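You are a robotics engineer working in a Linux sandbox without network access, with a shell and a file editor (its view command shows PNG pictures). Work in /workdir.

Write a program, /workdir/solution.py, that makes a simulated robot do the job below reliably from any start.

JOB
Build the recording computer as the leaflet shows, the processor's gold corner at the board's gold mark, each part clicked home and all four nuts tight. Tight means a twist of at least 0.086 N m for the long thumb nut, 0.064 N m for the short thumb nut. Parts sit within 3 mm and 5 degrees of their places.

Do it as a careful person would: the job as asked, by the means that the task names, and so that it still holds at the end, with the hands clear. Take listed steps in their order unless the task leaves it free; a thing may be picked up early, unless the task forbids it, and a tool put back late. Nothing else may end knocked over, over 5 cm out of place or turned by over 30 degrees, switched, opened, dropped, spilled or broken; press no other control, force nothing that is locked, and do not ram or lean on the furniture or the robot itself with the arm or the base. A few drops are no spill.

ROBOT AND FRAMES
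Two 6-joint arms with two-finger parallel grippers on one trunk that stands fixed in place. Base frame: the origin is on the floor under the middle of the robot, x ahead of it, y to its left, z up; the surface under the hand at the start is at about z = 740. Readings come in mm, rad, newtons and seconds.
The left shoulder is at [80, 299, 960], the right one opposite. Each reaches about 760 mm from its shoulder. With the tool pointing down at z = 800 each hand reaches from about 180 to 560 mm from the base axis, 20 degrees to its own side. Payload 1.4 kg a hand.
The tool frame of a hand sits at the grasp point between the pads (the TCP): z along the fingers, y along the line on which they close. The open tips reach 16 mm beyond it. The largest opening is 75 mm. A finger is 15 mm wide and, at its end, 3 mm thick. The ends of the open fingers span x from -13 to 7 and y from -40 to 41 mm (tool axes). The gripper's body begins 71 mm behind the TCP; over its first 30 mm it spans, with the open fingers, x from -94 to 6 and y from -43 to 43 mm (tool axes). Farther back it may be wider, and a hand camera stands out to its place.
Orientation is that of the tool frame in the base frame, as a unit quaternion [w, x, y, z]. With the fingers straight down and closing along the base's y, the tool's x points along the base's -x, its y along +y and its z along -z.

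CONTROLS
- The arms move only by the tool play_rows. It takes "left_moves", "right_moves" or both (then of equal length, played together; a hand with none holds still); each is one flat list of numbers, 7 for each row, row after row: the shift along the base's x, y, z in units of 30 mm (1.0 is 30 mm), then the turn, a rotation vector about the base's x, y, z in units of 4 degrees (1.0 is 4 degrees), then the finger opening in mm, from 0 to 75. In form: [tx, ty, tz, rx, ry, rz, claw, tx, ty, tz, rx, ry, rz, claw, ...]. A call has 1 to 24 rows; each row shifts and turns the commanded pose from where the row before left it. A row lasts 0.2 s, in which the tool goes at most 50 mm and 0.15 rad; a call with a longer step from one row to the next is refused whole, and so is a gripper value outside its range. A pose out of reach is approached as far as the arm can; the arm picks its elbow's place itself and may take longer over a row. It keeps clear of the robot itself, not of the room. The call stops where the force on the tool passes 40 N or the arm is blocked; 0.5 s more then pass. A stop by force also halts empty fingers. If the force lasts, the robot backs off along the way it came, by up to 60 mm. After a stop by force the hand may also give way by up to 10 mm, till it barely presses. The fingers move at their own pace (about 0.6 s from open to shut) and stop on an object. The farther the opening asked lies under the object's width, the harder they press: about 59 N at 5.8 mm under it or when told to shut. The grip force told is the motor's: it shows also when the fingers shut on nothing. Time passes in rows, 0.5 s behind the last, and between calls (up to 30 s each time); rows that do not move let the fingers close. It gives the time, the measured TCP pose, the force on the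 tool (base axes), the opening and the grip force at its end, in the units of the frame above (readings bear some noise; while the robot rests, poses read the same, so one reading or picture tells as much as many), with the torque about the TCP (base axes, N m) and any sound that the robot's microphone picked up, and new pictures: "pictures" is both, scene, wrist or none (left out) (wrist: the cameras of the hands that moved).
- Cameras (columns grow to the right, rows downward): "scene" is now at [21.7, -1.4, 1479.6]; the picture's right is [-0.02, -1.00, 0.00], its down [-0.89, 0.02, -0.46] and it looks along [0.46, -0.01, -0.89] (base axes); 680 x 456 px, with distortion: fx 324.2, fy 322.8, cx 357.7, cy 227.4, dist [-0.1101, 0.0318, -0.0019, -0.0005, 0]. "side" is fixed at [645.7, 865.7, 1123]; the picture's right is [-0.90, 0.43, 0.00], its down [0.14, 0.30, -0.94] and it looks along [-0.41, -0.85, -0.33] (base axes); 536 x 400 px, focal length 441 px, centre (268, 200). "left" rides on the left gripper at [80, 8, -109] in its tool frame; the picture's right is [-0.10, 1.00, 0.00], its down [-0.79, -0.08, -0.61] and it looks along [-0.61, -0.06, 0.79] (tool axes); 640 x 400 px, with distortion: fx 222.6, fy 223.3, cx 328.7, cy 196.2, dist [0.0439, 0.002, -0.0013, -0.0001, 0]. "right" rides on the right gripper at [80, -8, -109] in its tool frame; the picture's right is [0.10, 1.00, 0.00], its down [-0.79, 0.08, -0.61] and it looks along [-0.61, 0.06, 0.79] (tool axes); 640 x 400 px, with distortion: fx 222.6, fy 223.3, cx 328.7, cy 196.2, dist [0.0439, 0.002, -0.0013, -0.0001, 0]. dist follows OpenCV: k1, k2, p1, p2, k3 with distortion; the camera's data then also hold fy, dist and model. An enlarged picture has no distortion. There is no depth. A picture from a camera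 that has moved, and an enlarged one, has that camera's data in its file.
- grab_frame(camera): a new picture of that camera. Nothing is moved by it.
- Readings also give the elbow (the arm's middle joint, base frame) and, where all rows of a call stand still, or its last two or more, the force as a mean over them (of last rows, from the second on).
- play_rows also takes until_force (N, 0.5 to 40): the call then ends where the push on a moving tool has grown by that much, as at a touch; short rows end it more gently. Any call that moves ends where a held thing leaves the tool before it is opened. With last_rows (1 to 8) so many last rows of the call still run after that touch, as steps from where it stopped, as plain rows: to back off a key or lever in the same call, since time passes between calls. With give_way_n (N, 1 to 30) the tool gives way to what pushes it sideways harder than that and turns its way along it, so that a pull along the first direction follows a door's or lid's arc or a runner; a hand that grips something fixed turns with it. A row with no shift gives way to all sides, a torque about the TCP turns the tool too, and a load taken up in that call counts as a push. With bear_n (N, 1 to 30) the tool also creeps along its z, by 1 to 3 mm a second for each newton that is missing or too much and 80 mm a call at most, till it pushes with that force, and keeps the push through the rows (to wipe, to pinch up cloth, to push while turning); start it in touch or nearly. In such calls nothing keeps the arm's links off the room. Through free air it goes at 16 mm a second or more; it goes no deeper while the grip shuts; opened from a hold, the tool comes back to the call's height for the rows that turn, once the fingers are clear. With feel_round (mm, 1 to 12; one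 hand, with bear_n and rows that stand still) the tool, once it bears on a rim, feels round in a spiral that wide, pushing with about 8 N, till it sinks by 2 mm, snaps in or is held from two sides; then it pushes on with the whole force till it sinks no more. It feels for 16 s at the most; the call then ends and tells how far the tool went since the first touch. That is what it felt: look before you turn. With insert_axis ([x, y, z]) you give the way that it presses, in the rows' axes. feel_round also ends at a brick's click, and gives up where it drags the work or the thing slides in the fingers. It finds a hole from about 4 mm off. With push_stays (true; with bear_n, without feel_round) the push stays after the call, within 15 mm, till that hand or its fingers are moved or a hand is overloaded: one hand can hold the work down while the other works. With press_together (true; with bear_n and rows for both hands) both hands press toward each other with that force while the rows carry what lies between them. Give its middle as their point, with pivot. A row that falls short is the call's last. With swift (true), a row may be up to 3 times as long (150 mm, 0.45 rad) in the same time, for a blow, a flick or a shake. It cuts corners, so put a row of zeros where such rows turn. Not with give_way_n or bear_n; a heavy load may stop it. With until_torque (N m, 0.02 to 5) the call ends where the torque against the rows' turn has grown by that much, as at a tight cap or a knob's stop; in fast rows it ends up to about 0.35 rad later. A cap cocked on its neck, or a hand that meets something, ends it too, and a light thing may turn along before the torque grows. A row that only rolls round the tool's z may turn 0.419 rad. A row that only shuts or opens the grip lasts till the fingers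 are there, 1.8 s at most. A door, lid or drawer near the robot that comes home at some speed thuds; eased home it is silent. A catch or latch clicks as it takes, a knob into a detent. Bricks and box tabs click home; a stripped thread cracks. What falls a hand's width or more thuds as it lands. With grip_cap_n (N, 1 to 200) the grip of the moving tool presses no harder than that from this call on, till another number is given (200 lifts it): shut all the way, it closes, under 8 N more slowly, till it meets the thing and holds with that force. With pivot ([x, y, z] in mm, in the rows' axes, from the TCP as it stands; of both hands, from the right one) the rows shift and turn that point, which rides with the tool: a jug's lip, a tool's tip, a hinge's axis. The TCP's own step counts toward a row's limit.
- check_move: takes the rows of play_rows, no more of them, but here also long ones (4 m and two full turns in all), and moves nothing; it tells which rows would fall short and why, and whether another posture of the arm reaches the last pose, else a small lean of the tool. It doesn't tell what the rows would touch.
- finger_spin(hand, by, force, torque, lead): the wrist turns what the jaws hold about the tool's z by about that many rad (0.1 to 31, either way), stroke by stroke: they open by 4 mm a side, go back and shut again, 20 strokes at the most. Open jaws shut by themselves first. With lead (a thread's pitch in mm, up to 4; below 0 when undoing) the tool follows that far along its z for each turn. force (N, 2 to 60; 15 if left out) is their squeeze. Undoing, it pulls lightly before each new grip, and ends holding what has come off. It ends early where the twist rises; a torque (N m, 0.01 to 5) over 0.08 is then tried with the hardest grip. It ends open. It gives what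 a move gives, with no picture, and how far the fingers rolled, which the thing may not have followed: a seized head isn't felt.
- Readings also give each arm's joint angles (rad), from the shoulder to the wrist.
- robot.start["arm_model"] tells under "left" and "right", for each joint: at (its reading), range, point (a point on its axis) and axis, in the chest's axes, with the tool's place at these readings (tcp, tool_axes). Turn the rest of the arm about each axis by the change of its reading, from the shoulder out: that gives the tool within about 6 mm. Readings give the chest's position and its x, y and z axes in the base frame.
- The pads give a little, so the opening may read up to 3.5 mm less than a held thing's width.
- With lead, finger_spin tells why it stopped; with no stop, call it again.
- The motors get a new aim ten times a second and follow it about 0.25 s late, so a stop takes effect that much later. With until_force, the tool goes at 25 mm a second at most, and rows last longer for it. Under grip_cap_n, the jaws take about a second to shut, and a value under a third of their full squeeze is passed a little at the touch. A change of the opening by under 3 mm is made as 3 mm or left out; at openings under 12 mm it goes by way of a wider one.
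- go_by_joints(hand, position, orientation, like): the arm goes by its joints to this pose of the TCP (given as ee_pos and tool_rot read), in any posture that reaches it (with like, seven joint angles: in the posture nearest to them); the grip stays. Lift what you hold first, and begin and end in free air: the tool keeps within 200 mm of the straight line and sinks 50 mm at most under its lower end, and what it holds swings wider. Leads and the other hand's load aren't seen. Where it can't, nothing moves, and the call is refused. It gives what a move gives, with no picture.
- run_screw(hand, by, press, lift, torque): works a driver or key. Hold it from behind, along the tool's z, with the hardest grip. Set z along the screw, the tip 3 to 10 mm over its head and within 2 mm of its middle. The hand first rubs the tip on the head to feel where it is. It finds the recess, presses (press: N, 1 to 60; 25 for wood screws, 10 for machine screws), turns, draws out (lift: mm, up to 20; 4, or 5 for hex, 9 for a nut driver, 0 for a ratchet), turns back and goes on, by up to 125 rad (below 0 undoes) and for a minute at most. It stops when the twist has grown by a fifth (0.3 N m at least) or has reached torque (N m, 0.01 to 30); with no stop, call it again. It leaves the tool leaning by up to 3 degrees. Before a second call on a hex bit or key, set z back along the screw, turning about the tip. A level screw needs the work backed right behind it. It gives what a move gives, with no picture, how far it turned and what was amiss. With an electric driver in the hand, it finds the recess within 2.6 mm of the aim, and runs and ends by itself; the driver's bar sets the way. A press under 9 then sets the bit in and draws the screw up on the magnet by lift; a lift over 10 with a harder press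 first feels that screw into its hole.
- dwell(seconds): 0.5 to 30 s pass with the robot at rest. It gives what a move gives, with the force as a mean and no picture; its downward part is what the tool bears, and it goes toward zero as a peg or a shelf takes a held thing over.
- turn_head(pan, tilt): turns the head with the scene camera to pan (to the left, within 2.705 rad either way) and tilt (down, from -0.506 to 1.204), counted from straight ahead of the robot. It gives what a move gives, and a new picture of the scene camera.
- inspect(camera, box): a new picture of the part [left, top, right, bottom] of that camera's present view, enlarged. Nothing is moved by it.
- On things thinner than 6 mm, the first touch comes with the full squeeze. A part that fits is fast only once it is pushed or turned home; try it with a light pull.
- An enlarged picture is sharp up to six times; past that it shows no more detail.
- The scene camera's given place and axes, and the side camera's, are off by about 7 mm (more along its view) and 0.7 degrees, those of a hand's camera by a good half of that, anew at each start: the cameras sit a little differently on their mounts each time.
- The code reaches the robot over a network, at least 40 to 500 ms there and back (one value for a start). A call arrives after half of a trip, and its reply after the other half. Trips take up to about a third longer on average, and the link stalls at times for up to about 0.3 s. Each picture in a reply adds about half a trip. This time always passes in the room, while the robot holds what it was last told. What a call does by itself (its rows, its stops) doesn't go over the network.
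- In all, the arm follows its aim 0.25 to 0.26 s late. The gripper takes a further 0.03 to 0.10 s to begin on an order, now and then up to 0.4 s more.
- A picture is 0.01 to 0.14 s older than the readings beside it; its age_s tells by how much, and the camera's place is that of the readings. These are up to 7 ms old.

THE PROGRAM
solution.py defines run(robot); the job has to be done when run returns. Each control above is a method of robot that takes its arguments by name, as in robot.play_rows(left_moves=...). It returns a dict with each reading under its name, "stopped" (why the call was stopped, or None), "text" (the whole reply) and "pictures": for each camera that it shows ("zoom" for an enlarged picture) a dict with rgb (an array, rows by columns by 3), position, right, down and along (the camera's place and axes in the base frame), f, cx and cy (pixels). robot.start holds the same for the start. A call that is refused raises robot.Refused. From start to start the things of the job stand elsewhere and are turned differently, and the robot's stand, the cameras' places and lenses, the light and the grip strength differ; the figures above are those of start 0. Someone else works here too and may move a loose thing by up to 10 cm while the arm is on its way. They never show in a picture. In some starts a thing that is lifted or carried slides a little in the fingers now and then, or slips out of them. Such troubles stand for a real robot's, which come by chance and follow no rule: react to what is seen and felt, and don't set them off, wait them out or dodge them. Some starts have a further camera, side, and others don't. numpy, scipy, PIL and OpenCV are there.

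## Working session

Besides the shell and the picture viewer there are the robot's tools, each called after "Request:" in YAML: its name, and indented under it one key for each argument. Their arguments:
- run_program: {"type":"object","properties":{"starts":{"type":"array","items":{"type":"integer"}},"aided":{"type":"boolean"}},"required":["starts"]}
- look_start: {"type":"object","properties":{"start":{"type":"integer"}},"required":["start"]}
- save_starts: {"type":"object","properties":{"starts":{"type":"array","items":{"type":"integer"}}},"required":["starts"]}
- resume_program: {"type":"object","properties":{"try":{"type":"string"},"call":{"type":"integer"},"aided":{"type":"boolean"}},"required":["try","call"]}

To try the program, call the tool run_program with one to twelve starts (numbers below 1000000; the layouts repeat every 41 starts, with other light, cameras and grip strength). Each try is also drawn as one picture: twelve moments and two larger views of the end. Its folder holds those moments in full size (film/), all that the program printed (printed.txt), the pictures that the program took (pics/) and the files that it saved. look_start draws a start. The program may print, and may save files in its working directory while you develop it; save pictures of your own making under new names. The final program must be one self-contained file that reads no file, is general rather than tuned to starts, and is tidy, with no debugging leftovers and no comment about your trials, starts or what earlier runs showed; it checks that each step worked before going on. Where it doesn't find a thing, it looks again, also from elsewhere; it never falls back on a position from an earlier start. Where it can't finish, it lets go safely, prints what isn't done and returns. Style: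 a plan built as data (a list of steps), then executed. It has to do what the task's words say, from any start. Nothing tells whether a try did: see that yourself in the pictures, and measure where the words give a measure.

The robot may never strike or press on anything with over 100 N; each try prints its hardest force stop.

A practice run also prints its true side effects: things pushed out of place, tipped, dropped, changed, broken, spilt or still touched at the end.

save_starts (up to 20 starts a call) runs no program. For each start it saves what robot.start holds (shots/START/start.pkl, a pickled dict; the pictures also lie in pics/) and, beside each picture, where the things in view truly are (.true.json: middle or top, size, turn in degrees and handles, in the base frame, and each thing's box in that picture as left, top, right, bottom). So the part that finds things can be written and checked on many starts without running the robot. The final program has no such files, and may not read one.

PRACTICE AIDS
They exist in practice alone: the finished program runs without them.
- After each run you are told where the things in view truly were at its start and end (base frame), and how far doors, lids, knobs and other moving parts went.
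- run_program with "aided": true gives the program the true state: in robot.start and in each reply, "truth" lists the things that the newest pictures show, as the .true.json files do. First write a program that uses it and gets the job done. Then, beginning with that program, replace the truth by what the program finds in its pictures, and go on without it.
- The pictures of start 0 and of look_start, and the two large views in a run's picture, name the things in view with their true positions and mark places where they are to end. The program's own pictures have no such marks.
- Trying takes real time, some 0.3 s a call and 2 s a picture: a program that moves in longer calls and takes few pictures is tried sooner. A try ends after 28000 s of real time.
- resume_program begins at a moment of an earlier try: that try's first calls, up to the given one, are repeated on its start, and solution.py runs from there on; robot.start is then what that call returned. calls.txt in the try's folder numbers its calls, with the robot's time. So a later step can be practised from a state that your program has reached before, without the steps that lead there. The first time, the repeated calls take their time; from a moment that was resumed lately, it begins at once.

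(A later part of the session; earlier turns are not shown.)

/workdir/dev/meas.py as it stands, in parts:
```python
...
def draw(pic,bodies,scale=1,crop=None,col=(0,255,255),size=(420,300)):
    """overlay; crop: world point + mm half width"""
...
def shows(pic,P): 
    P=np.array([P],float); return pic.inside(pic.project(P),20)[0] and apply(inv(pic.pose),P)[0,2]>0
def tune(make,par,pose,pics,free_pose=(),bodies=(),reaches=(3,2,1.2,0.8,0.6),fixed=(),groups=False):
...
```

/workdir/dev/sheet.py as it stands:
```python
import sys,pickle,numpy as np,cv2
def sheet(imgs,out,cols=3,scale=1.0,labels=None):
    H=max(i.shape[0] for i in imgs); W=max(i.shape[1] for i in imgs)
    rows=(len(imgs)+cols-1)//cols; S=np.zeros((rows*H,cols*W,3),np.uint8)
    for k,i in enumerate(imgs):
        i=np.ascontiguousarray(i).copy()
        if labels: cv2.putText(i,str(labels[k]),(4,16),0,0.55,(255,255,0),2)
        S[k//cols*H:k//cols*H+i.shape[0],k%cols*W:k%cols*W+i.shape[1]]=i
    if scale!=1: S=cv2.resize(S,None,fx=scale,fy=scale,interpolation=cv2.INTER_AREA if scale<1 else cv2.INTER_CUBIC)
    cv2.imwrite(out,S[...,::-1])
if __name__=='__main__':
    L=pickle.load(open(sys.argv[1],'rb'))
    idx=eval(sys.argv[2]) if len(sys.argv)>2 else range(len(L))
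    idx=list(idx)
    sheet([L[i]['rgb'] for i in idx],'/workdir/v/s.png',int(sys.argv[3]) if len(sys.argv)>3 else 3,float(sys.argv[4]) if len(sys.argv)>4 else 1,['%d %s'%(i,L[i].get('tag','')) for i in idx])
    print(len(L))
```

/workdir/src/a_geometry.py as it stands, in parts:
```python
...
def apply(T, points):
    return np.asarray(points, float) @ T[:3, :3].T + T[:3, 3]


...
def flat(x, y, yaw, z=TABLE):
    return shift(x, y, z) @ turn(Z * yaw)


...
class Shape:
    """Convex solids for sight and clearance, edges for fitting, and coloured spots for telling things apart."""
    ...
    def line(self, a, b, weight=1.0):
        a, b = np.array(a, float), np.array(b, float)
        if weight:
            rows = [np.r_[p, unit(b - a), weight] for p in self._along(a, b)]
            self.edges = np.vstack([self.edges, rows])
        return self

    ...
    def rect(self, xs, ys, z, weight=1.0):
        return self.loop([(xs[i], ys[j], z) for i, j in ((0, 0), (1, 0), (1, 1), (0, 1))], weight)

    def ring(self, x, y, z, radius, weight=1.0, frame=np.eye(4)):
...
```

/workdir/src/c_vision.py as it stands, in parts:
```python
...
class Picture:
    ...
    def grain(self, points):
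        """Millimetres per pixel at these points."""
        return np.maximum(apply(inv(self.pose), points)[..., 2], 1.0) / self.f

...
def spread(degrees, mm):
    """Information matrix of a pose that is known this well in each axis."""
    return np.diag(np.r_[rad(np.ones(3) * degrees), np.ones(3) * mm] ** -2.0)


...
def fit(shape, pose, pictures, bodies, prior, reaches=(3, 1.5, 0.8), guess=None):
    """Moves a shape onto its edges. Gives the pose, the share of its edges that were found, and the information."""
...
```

View /workdir/v/s.png

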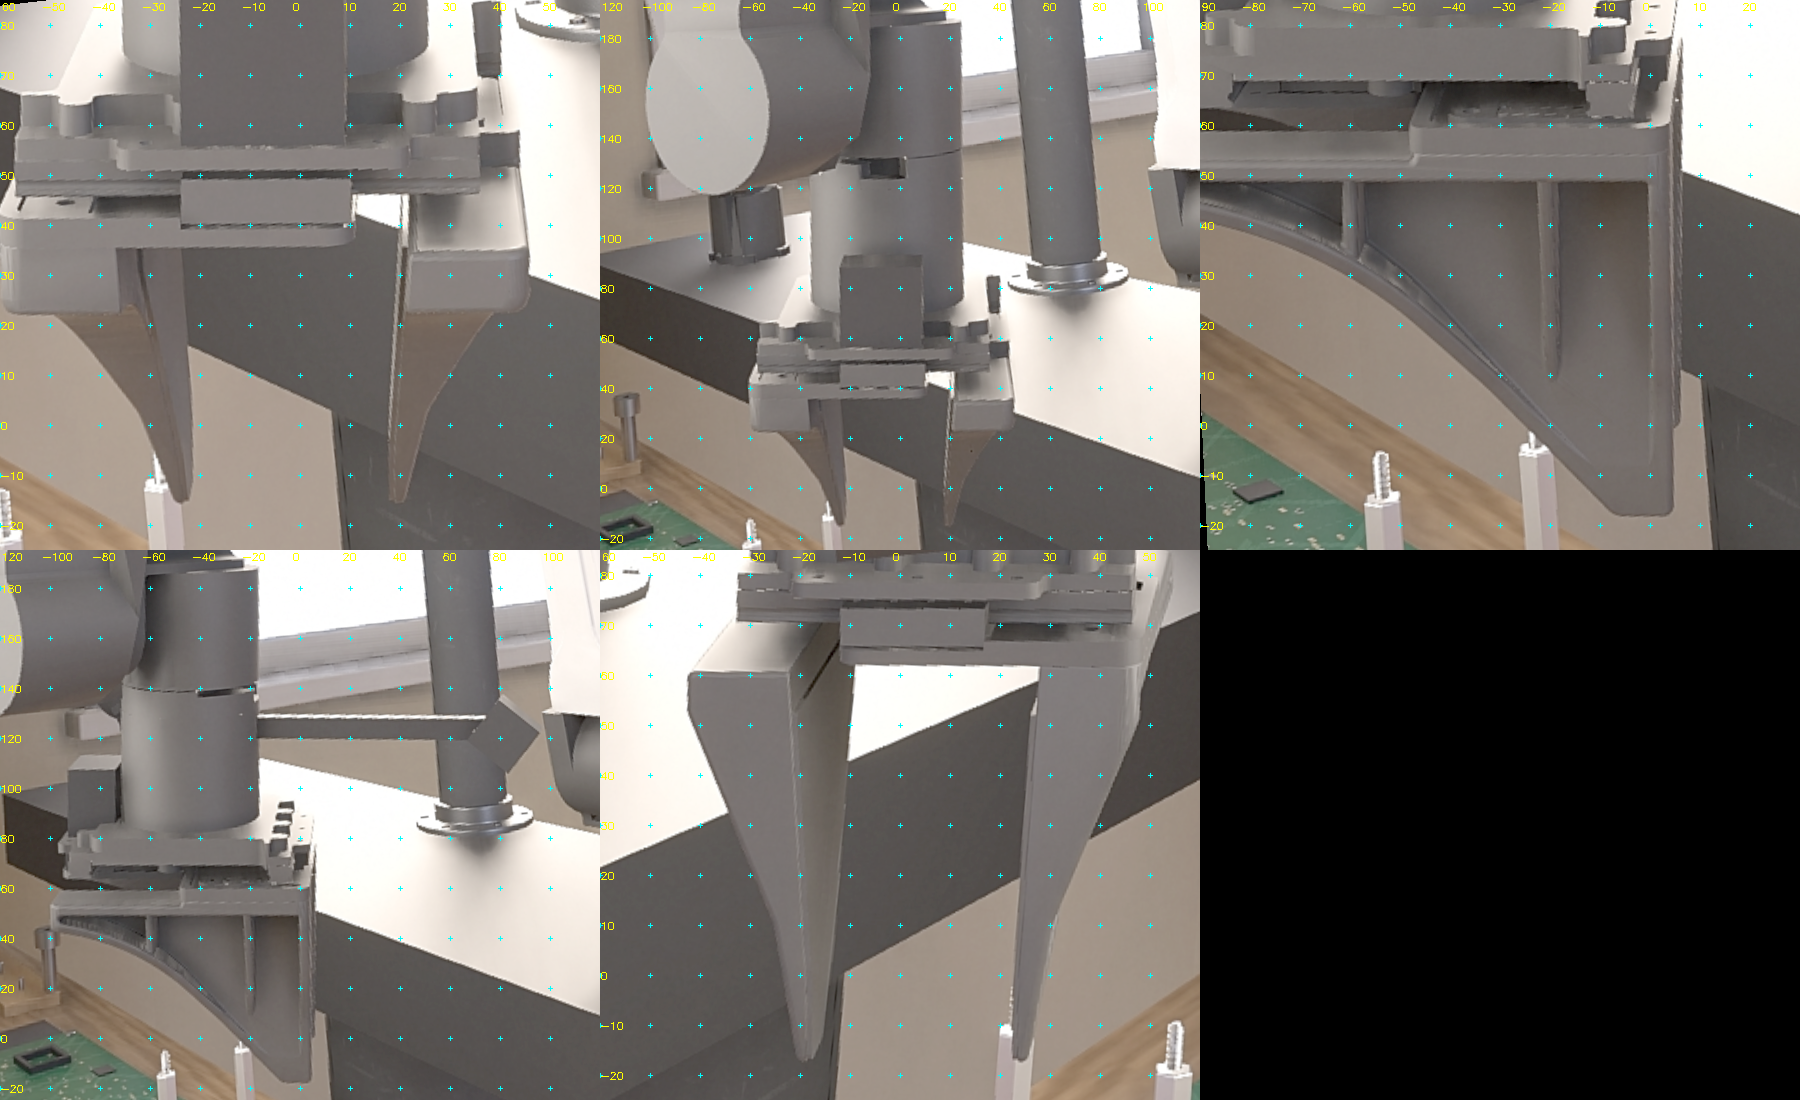

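View /workdir/v/t.png

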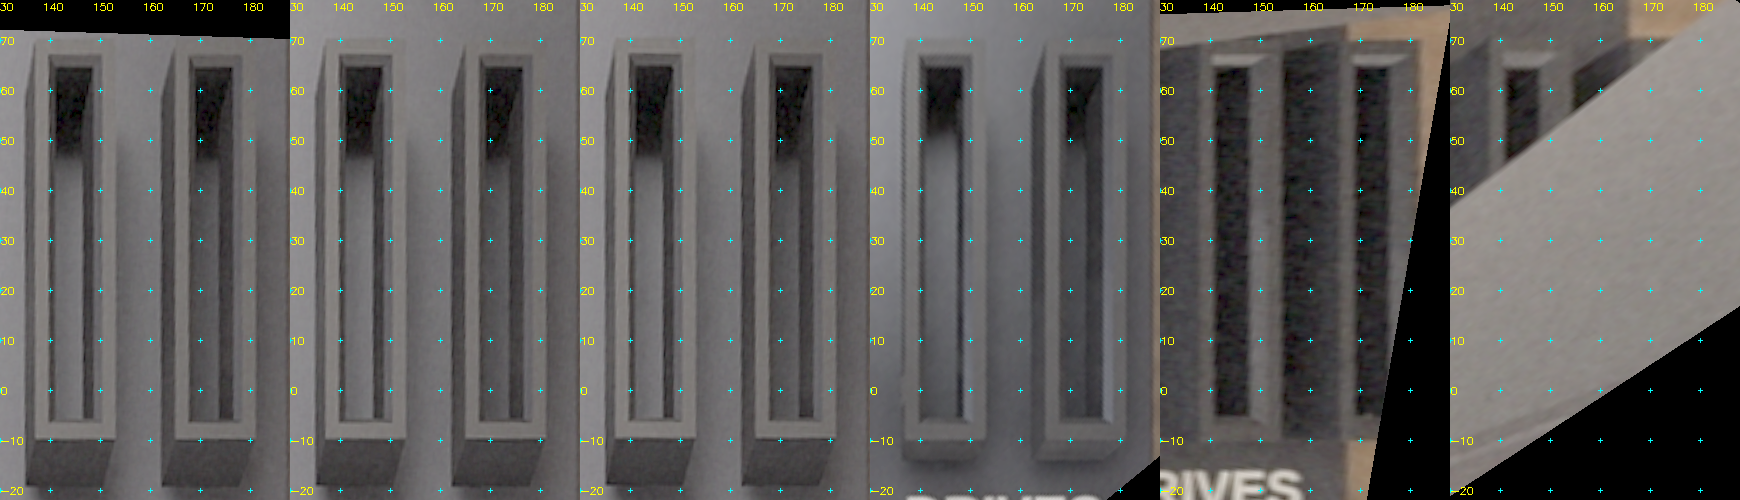

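```bash
cd /workdir/dev && cat > m_parts.py <<'EOF'
from meas import *
pics,BW=pickle.load(open('world0.pkl','rb')); SIDE=pickle.load(open('side0.pkl','rb'))
pics=[p for p in pics if not(p.run==5 and p.i>=65 and p.i<=67) and not (p.run==6 and p.i>=26)]
for p in pics:
    if p.cam=='side': p.pose=SIDE
G={(p.run,p.i):p for p in pics}
def best(P,k,mx=9):
    c=[p for p in pics if shows(p,P) and p.grain(np.array([P]))[0]<mx]; c.sort(key=lambda p:p.grain(np.array([P]))[0]); out=[];g=set()
    for p in c:
        if p.group not in g: g.add(p.group); out.append(p)
    return out[:k]
if __name__=='__main__':
    def cpu(w,lw,h,t,g): return Shape(1.5).box((-w,w),(-w,w),(0,t),sides=0).box((-lw,lw),(-lw,lw),(t,h),foot=0).line((-lw+g,-lw,h),(-lw,-lw+g,h))
    def hs(tl,tw,t0,t1,bx,by,bz,rz,ri,hr,hx):
        s=Shape(1.5).box((-tl,tl),(-tw,tw),(t0,t1),sides=0).box((-bx,bx),(-by,by),(t1,rz)).rect((-bx,bx),(-by,by),bz).rect((-bx+ri,bx-ri),(-by+ri,by-ri),rz)
        return s.ring(hx,0,t1,hr).ring(-hx,0,t1,hr)
    def fan(w,h,r,q): return Shape(1.5).box((-w,w),(-w,w),(0,h)).ring(0,0,h,r)
    def cc(w,z0,h): return Shape(1.5).box((-w,w),(-w,w),(z0,h))
    def nut(r,z0,h,n,o): return Shape(1.).rod(0,0,r,(z0,h)).rod(0,0,n,(0,z0),top=0).ring(0,0,h,o)
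    jobs=[(cpu,dict(w=20,lw=19,h=6,t=1.6,g=12),flat(437,-381,rad(-66),766),(2,3,4,5),30),
      (hs,dict(tl=60,tw=9,t0=4,t1=6,bx=28,by=28,bz=36,rz=41,ri=2.5,hr=2.7,hx=52),flat(447,-242,rad(163)),(2,3,4),70),
      (fan,dict(w=25,h=20,r=23,q=9),flat(556,-251,rad(-92)),(2,3,4),45),
      (cc,dict(w=18,z0=5,h=21),flat(613,-114,rad(-8)),(2,3,4),35),
      (nut,dict(r=10,z0=5,h=17,n=5,o=2),flat(343,-302,0),(3,4),20),
      (nut,dict(r=10,z0=34,h=46,n=5,o=2),flat(250,-271,0,750),(3,4),40)]
    ims=[]
    for make,par,T,free,w in jobs:
        P=apply(T,(0,0,w/3)); use=best(P,9,0.6)
        T=fit(make(**par),T,use,[],spread([.01,.01,2],[3,3,.01]),(3,2))[0]
        par,T=tune(make,par,T,use,free,reaches=(2,1.2,0.8,0.5))
        show=[p for p in use if p.cam=='side'][:1]+[p for p in use if p.cam!='side'][:3]
        ims+=[draw(p,[(make(**par),T)],crop=(P,w),size=(360,240)) for p in (show*2)[:4]]
    sheet(ims,'/workdir/v/s.png',4,1)
EOF
python3 m_parts.py
```

```text
w=19.74 lw=19.13 h=6.31 t=2.69 g=14.25 | pose [ 440.31 -379.89  765.87] [ -0.   -0.  -65.7]
tl=59.74 tw=9.00 t0=3.72? t1=6.92 bx=28.03 by=27.94 bz=36.14 rz=41.14 ri=2.81 hr=2.73 hx=51.99 | pose [ 449.41 -241.81  740.  ] [ -0.01   0.   163.34]
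w=24.98 h=20.18 r=23.37 q=9.00? | pose [ 558.95 -249.57  740.01] [  0.   -0.  -91.9]
w=18.01 z0=5.39 h=21.02 | pose [ 613.74 -111.76  740.  ] [-0.    0.   -7.91]
r=9.82 z0=5.57 h=17.64 n=4.32? o=2.28 | pose [ 346.19 -301.68  740.  ] [-0.   -0.   -0.52]
r=9.90 z0=34.03 h=46.05 n=5.48 o=2.26 | pose [ 252.77 -272.4   750.  ] [0.   0.   0.53]
```

View /workdir/v/s.png

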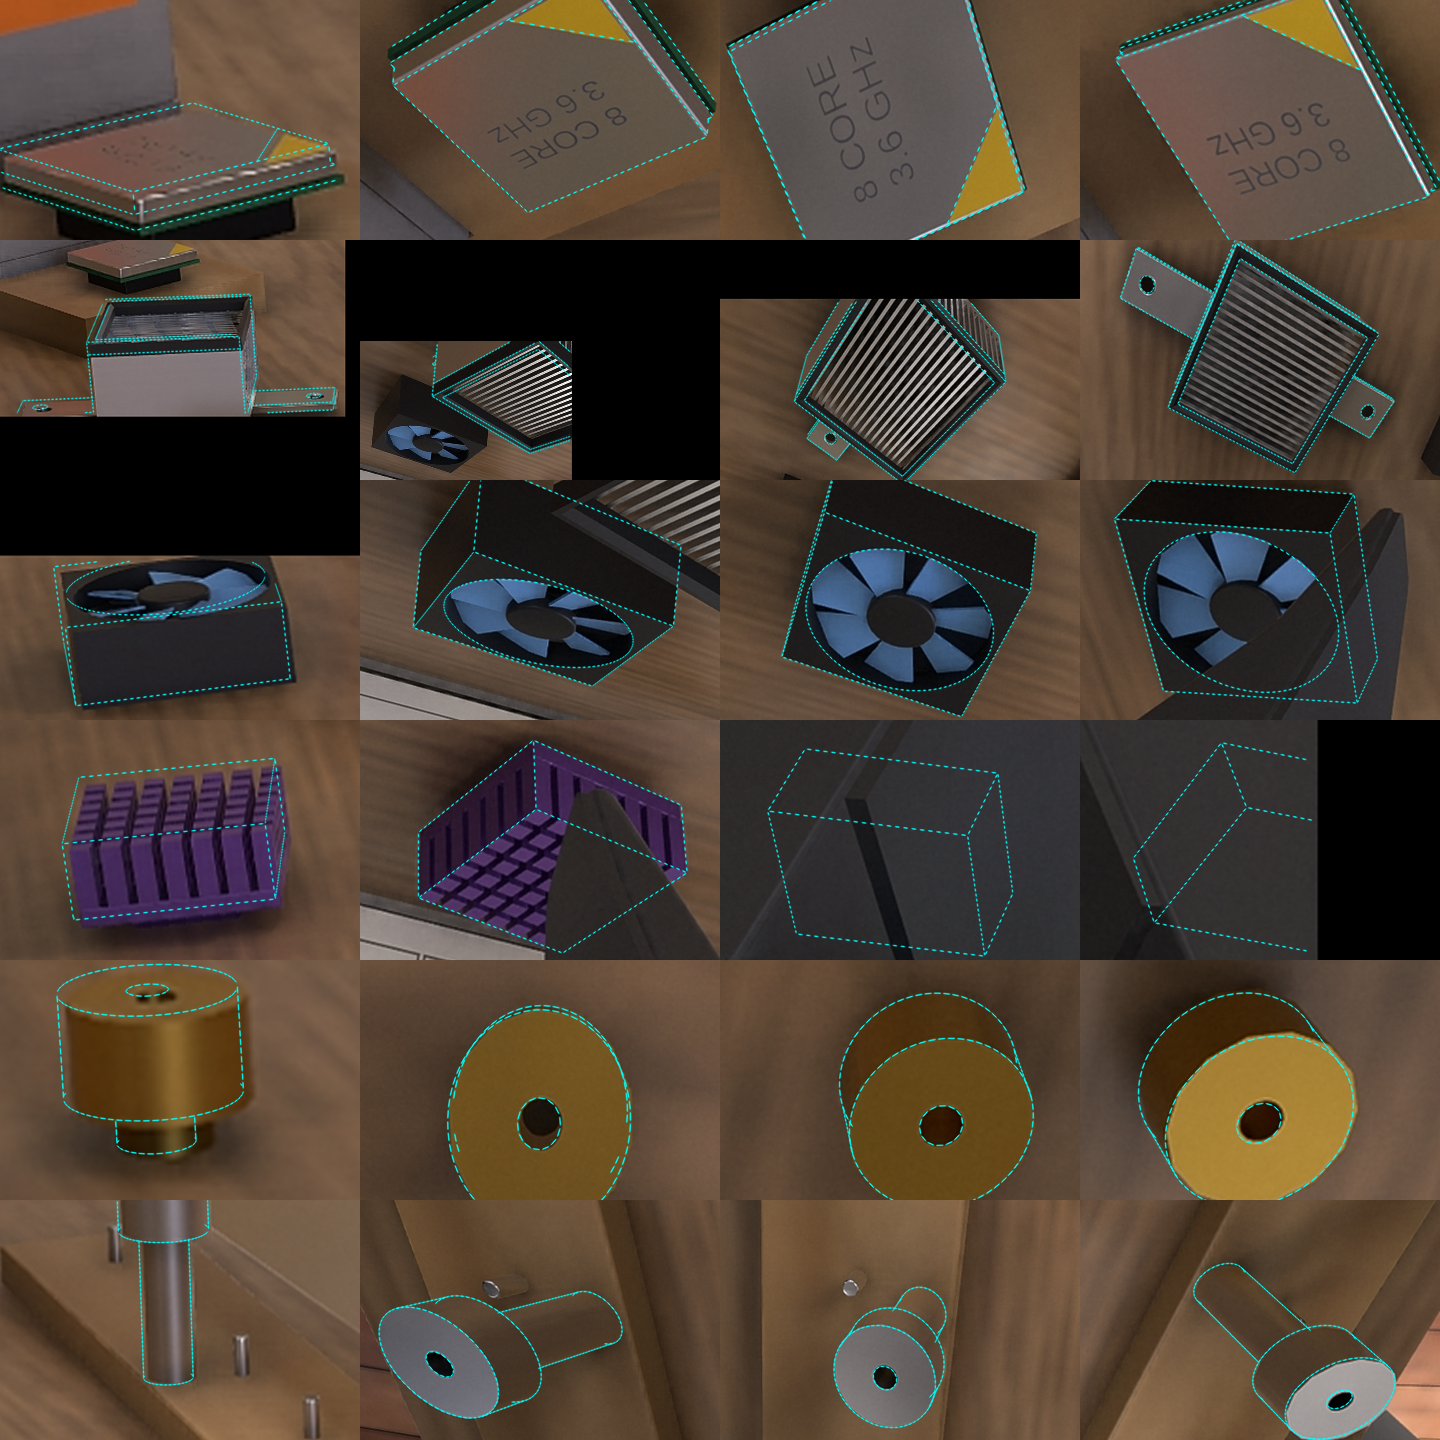

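```bash
cd /workdir; ls; ls dev src runs; wc -l src/* dev/*.py
```

```text
dev
pics
runs
shots
solution.py
src
start0
v
dev:
T004.pkl
__pycache__
arm_left.pkl
arm_right.pkl
ba.py
ba1.py
base.py
board_par.pkl
charts0.pkl
loc7.pkl
m_arm.py
m_board.py
m_board2.py
m_grip.py
m_parts.py
m_world.py
meas.py
sheet.py
side0.pkl
t_loc.py
world0.pkl

runs:
002_start0
003_start0
004_start0
005_start0
006_start0
007_start0

src:
a_geometry.py
c_vision.py
  229 src/a_geometry.py
  272 src/c_vision.py
   17 dev/ba.py
   42 dev/ba1.py
   75 dev/base.py
   35 dev/m_arm.py
   18 dev/m_board.py
   34 dev/m_board2.py
   12 dev/m_grip.py
   33 dev/m_parts.py
   29 dev/m_world.py
   55 dev/meas.py
   16 dev/sheet.py
   15 dev/t_loc.py
  882 total
```

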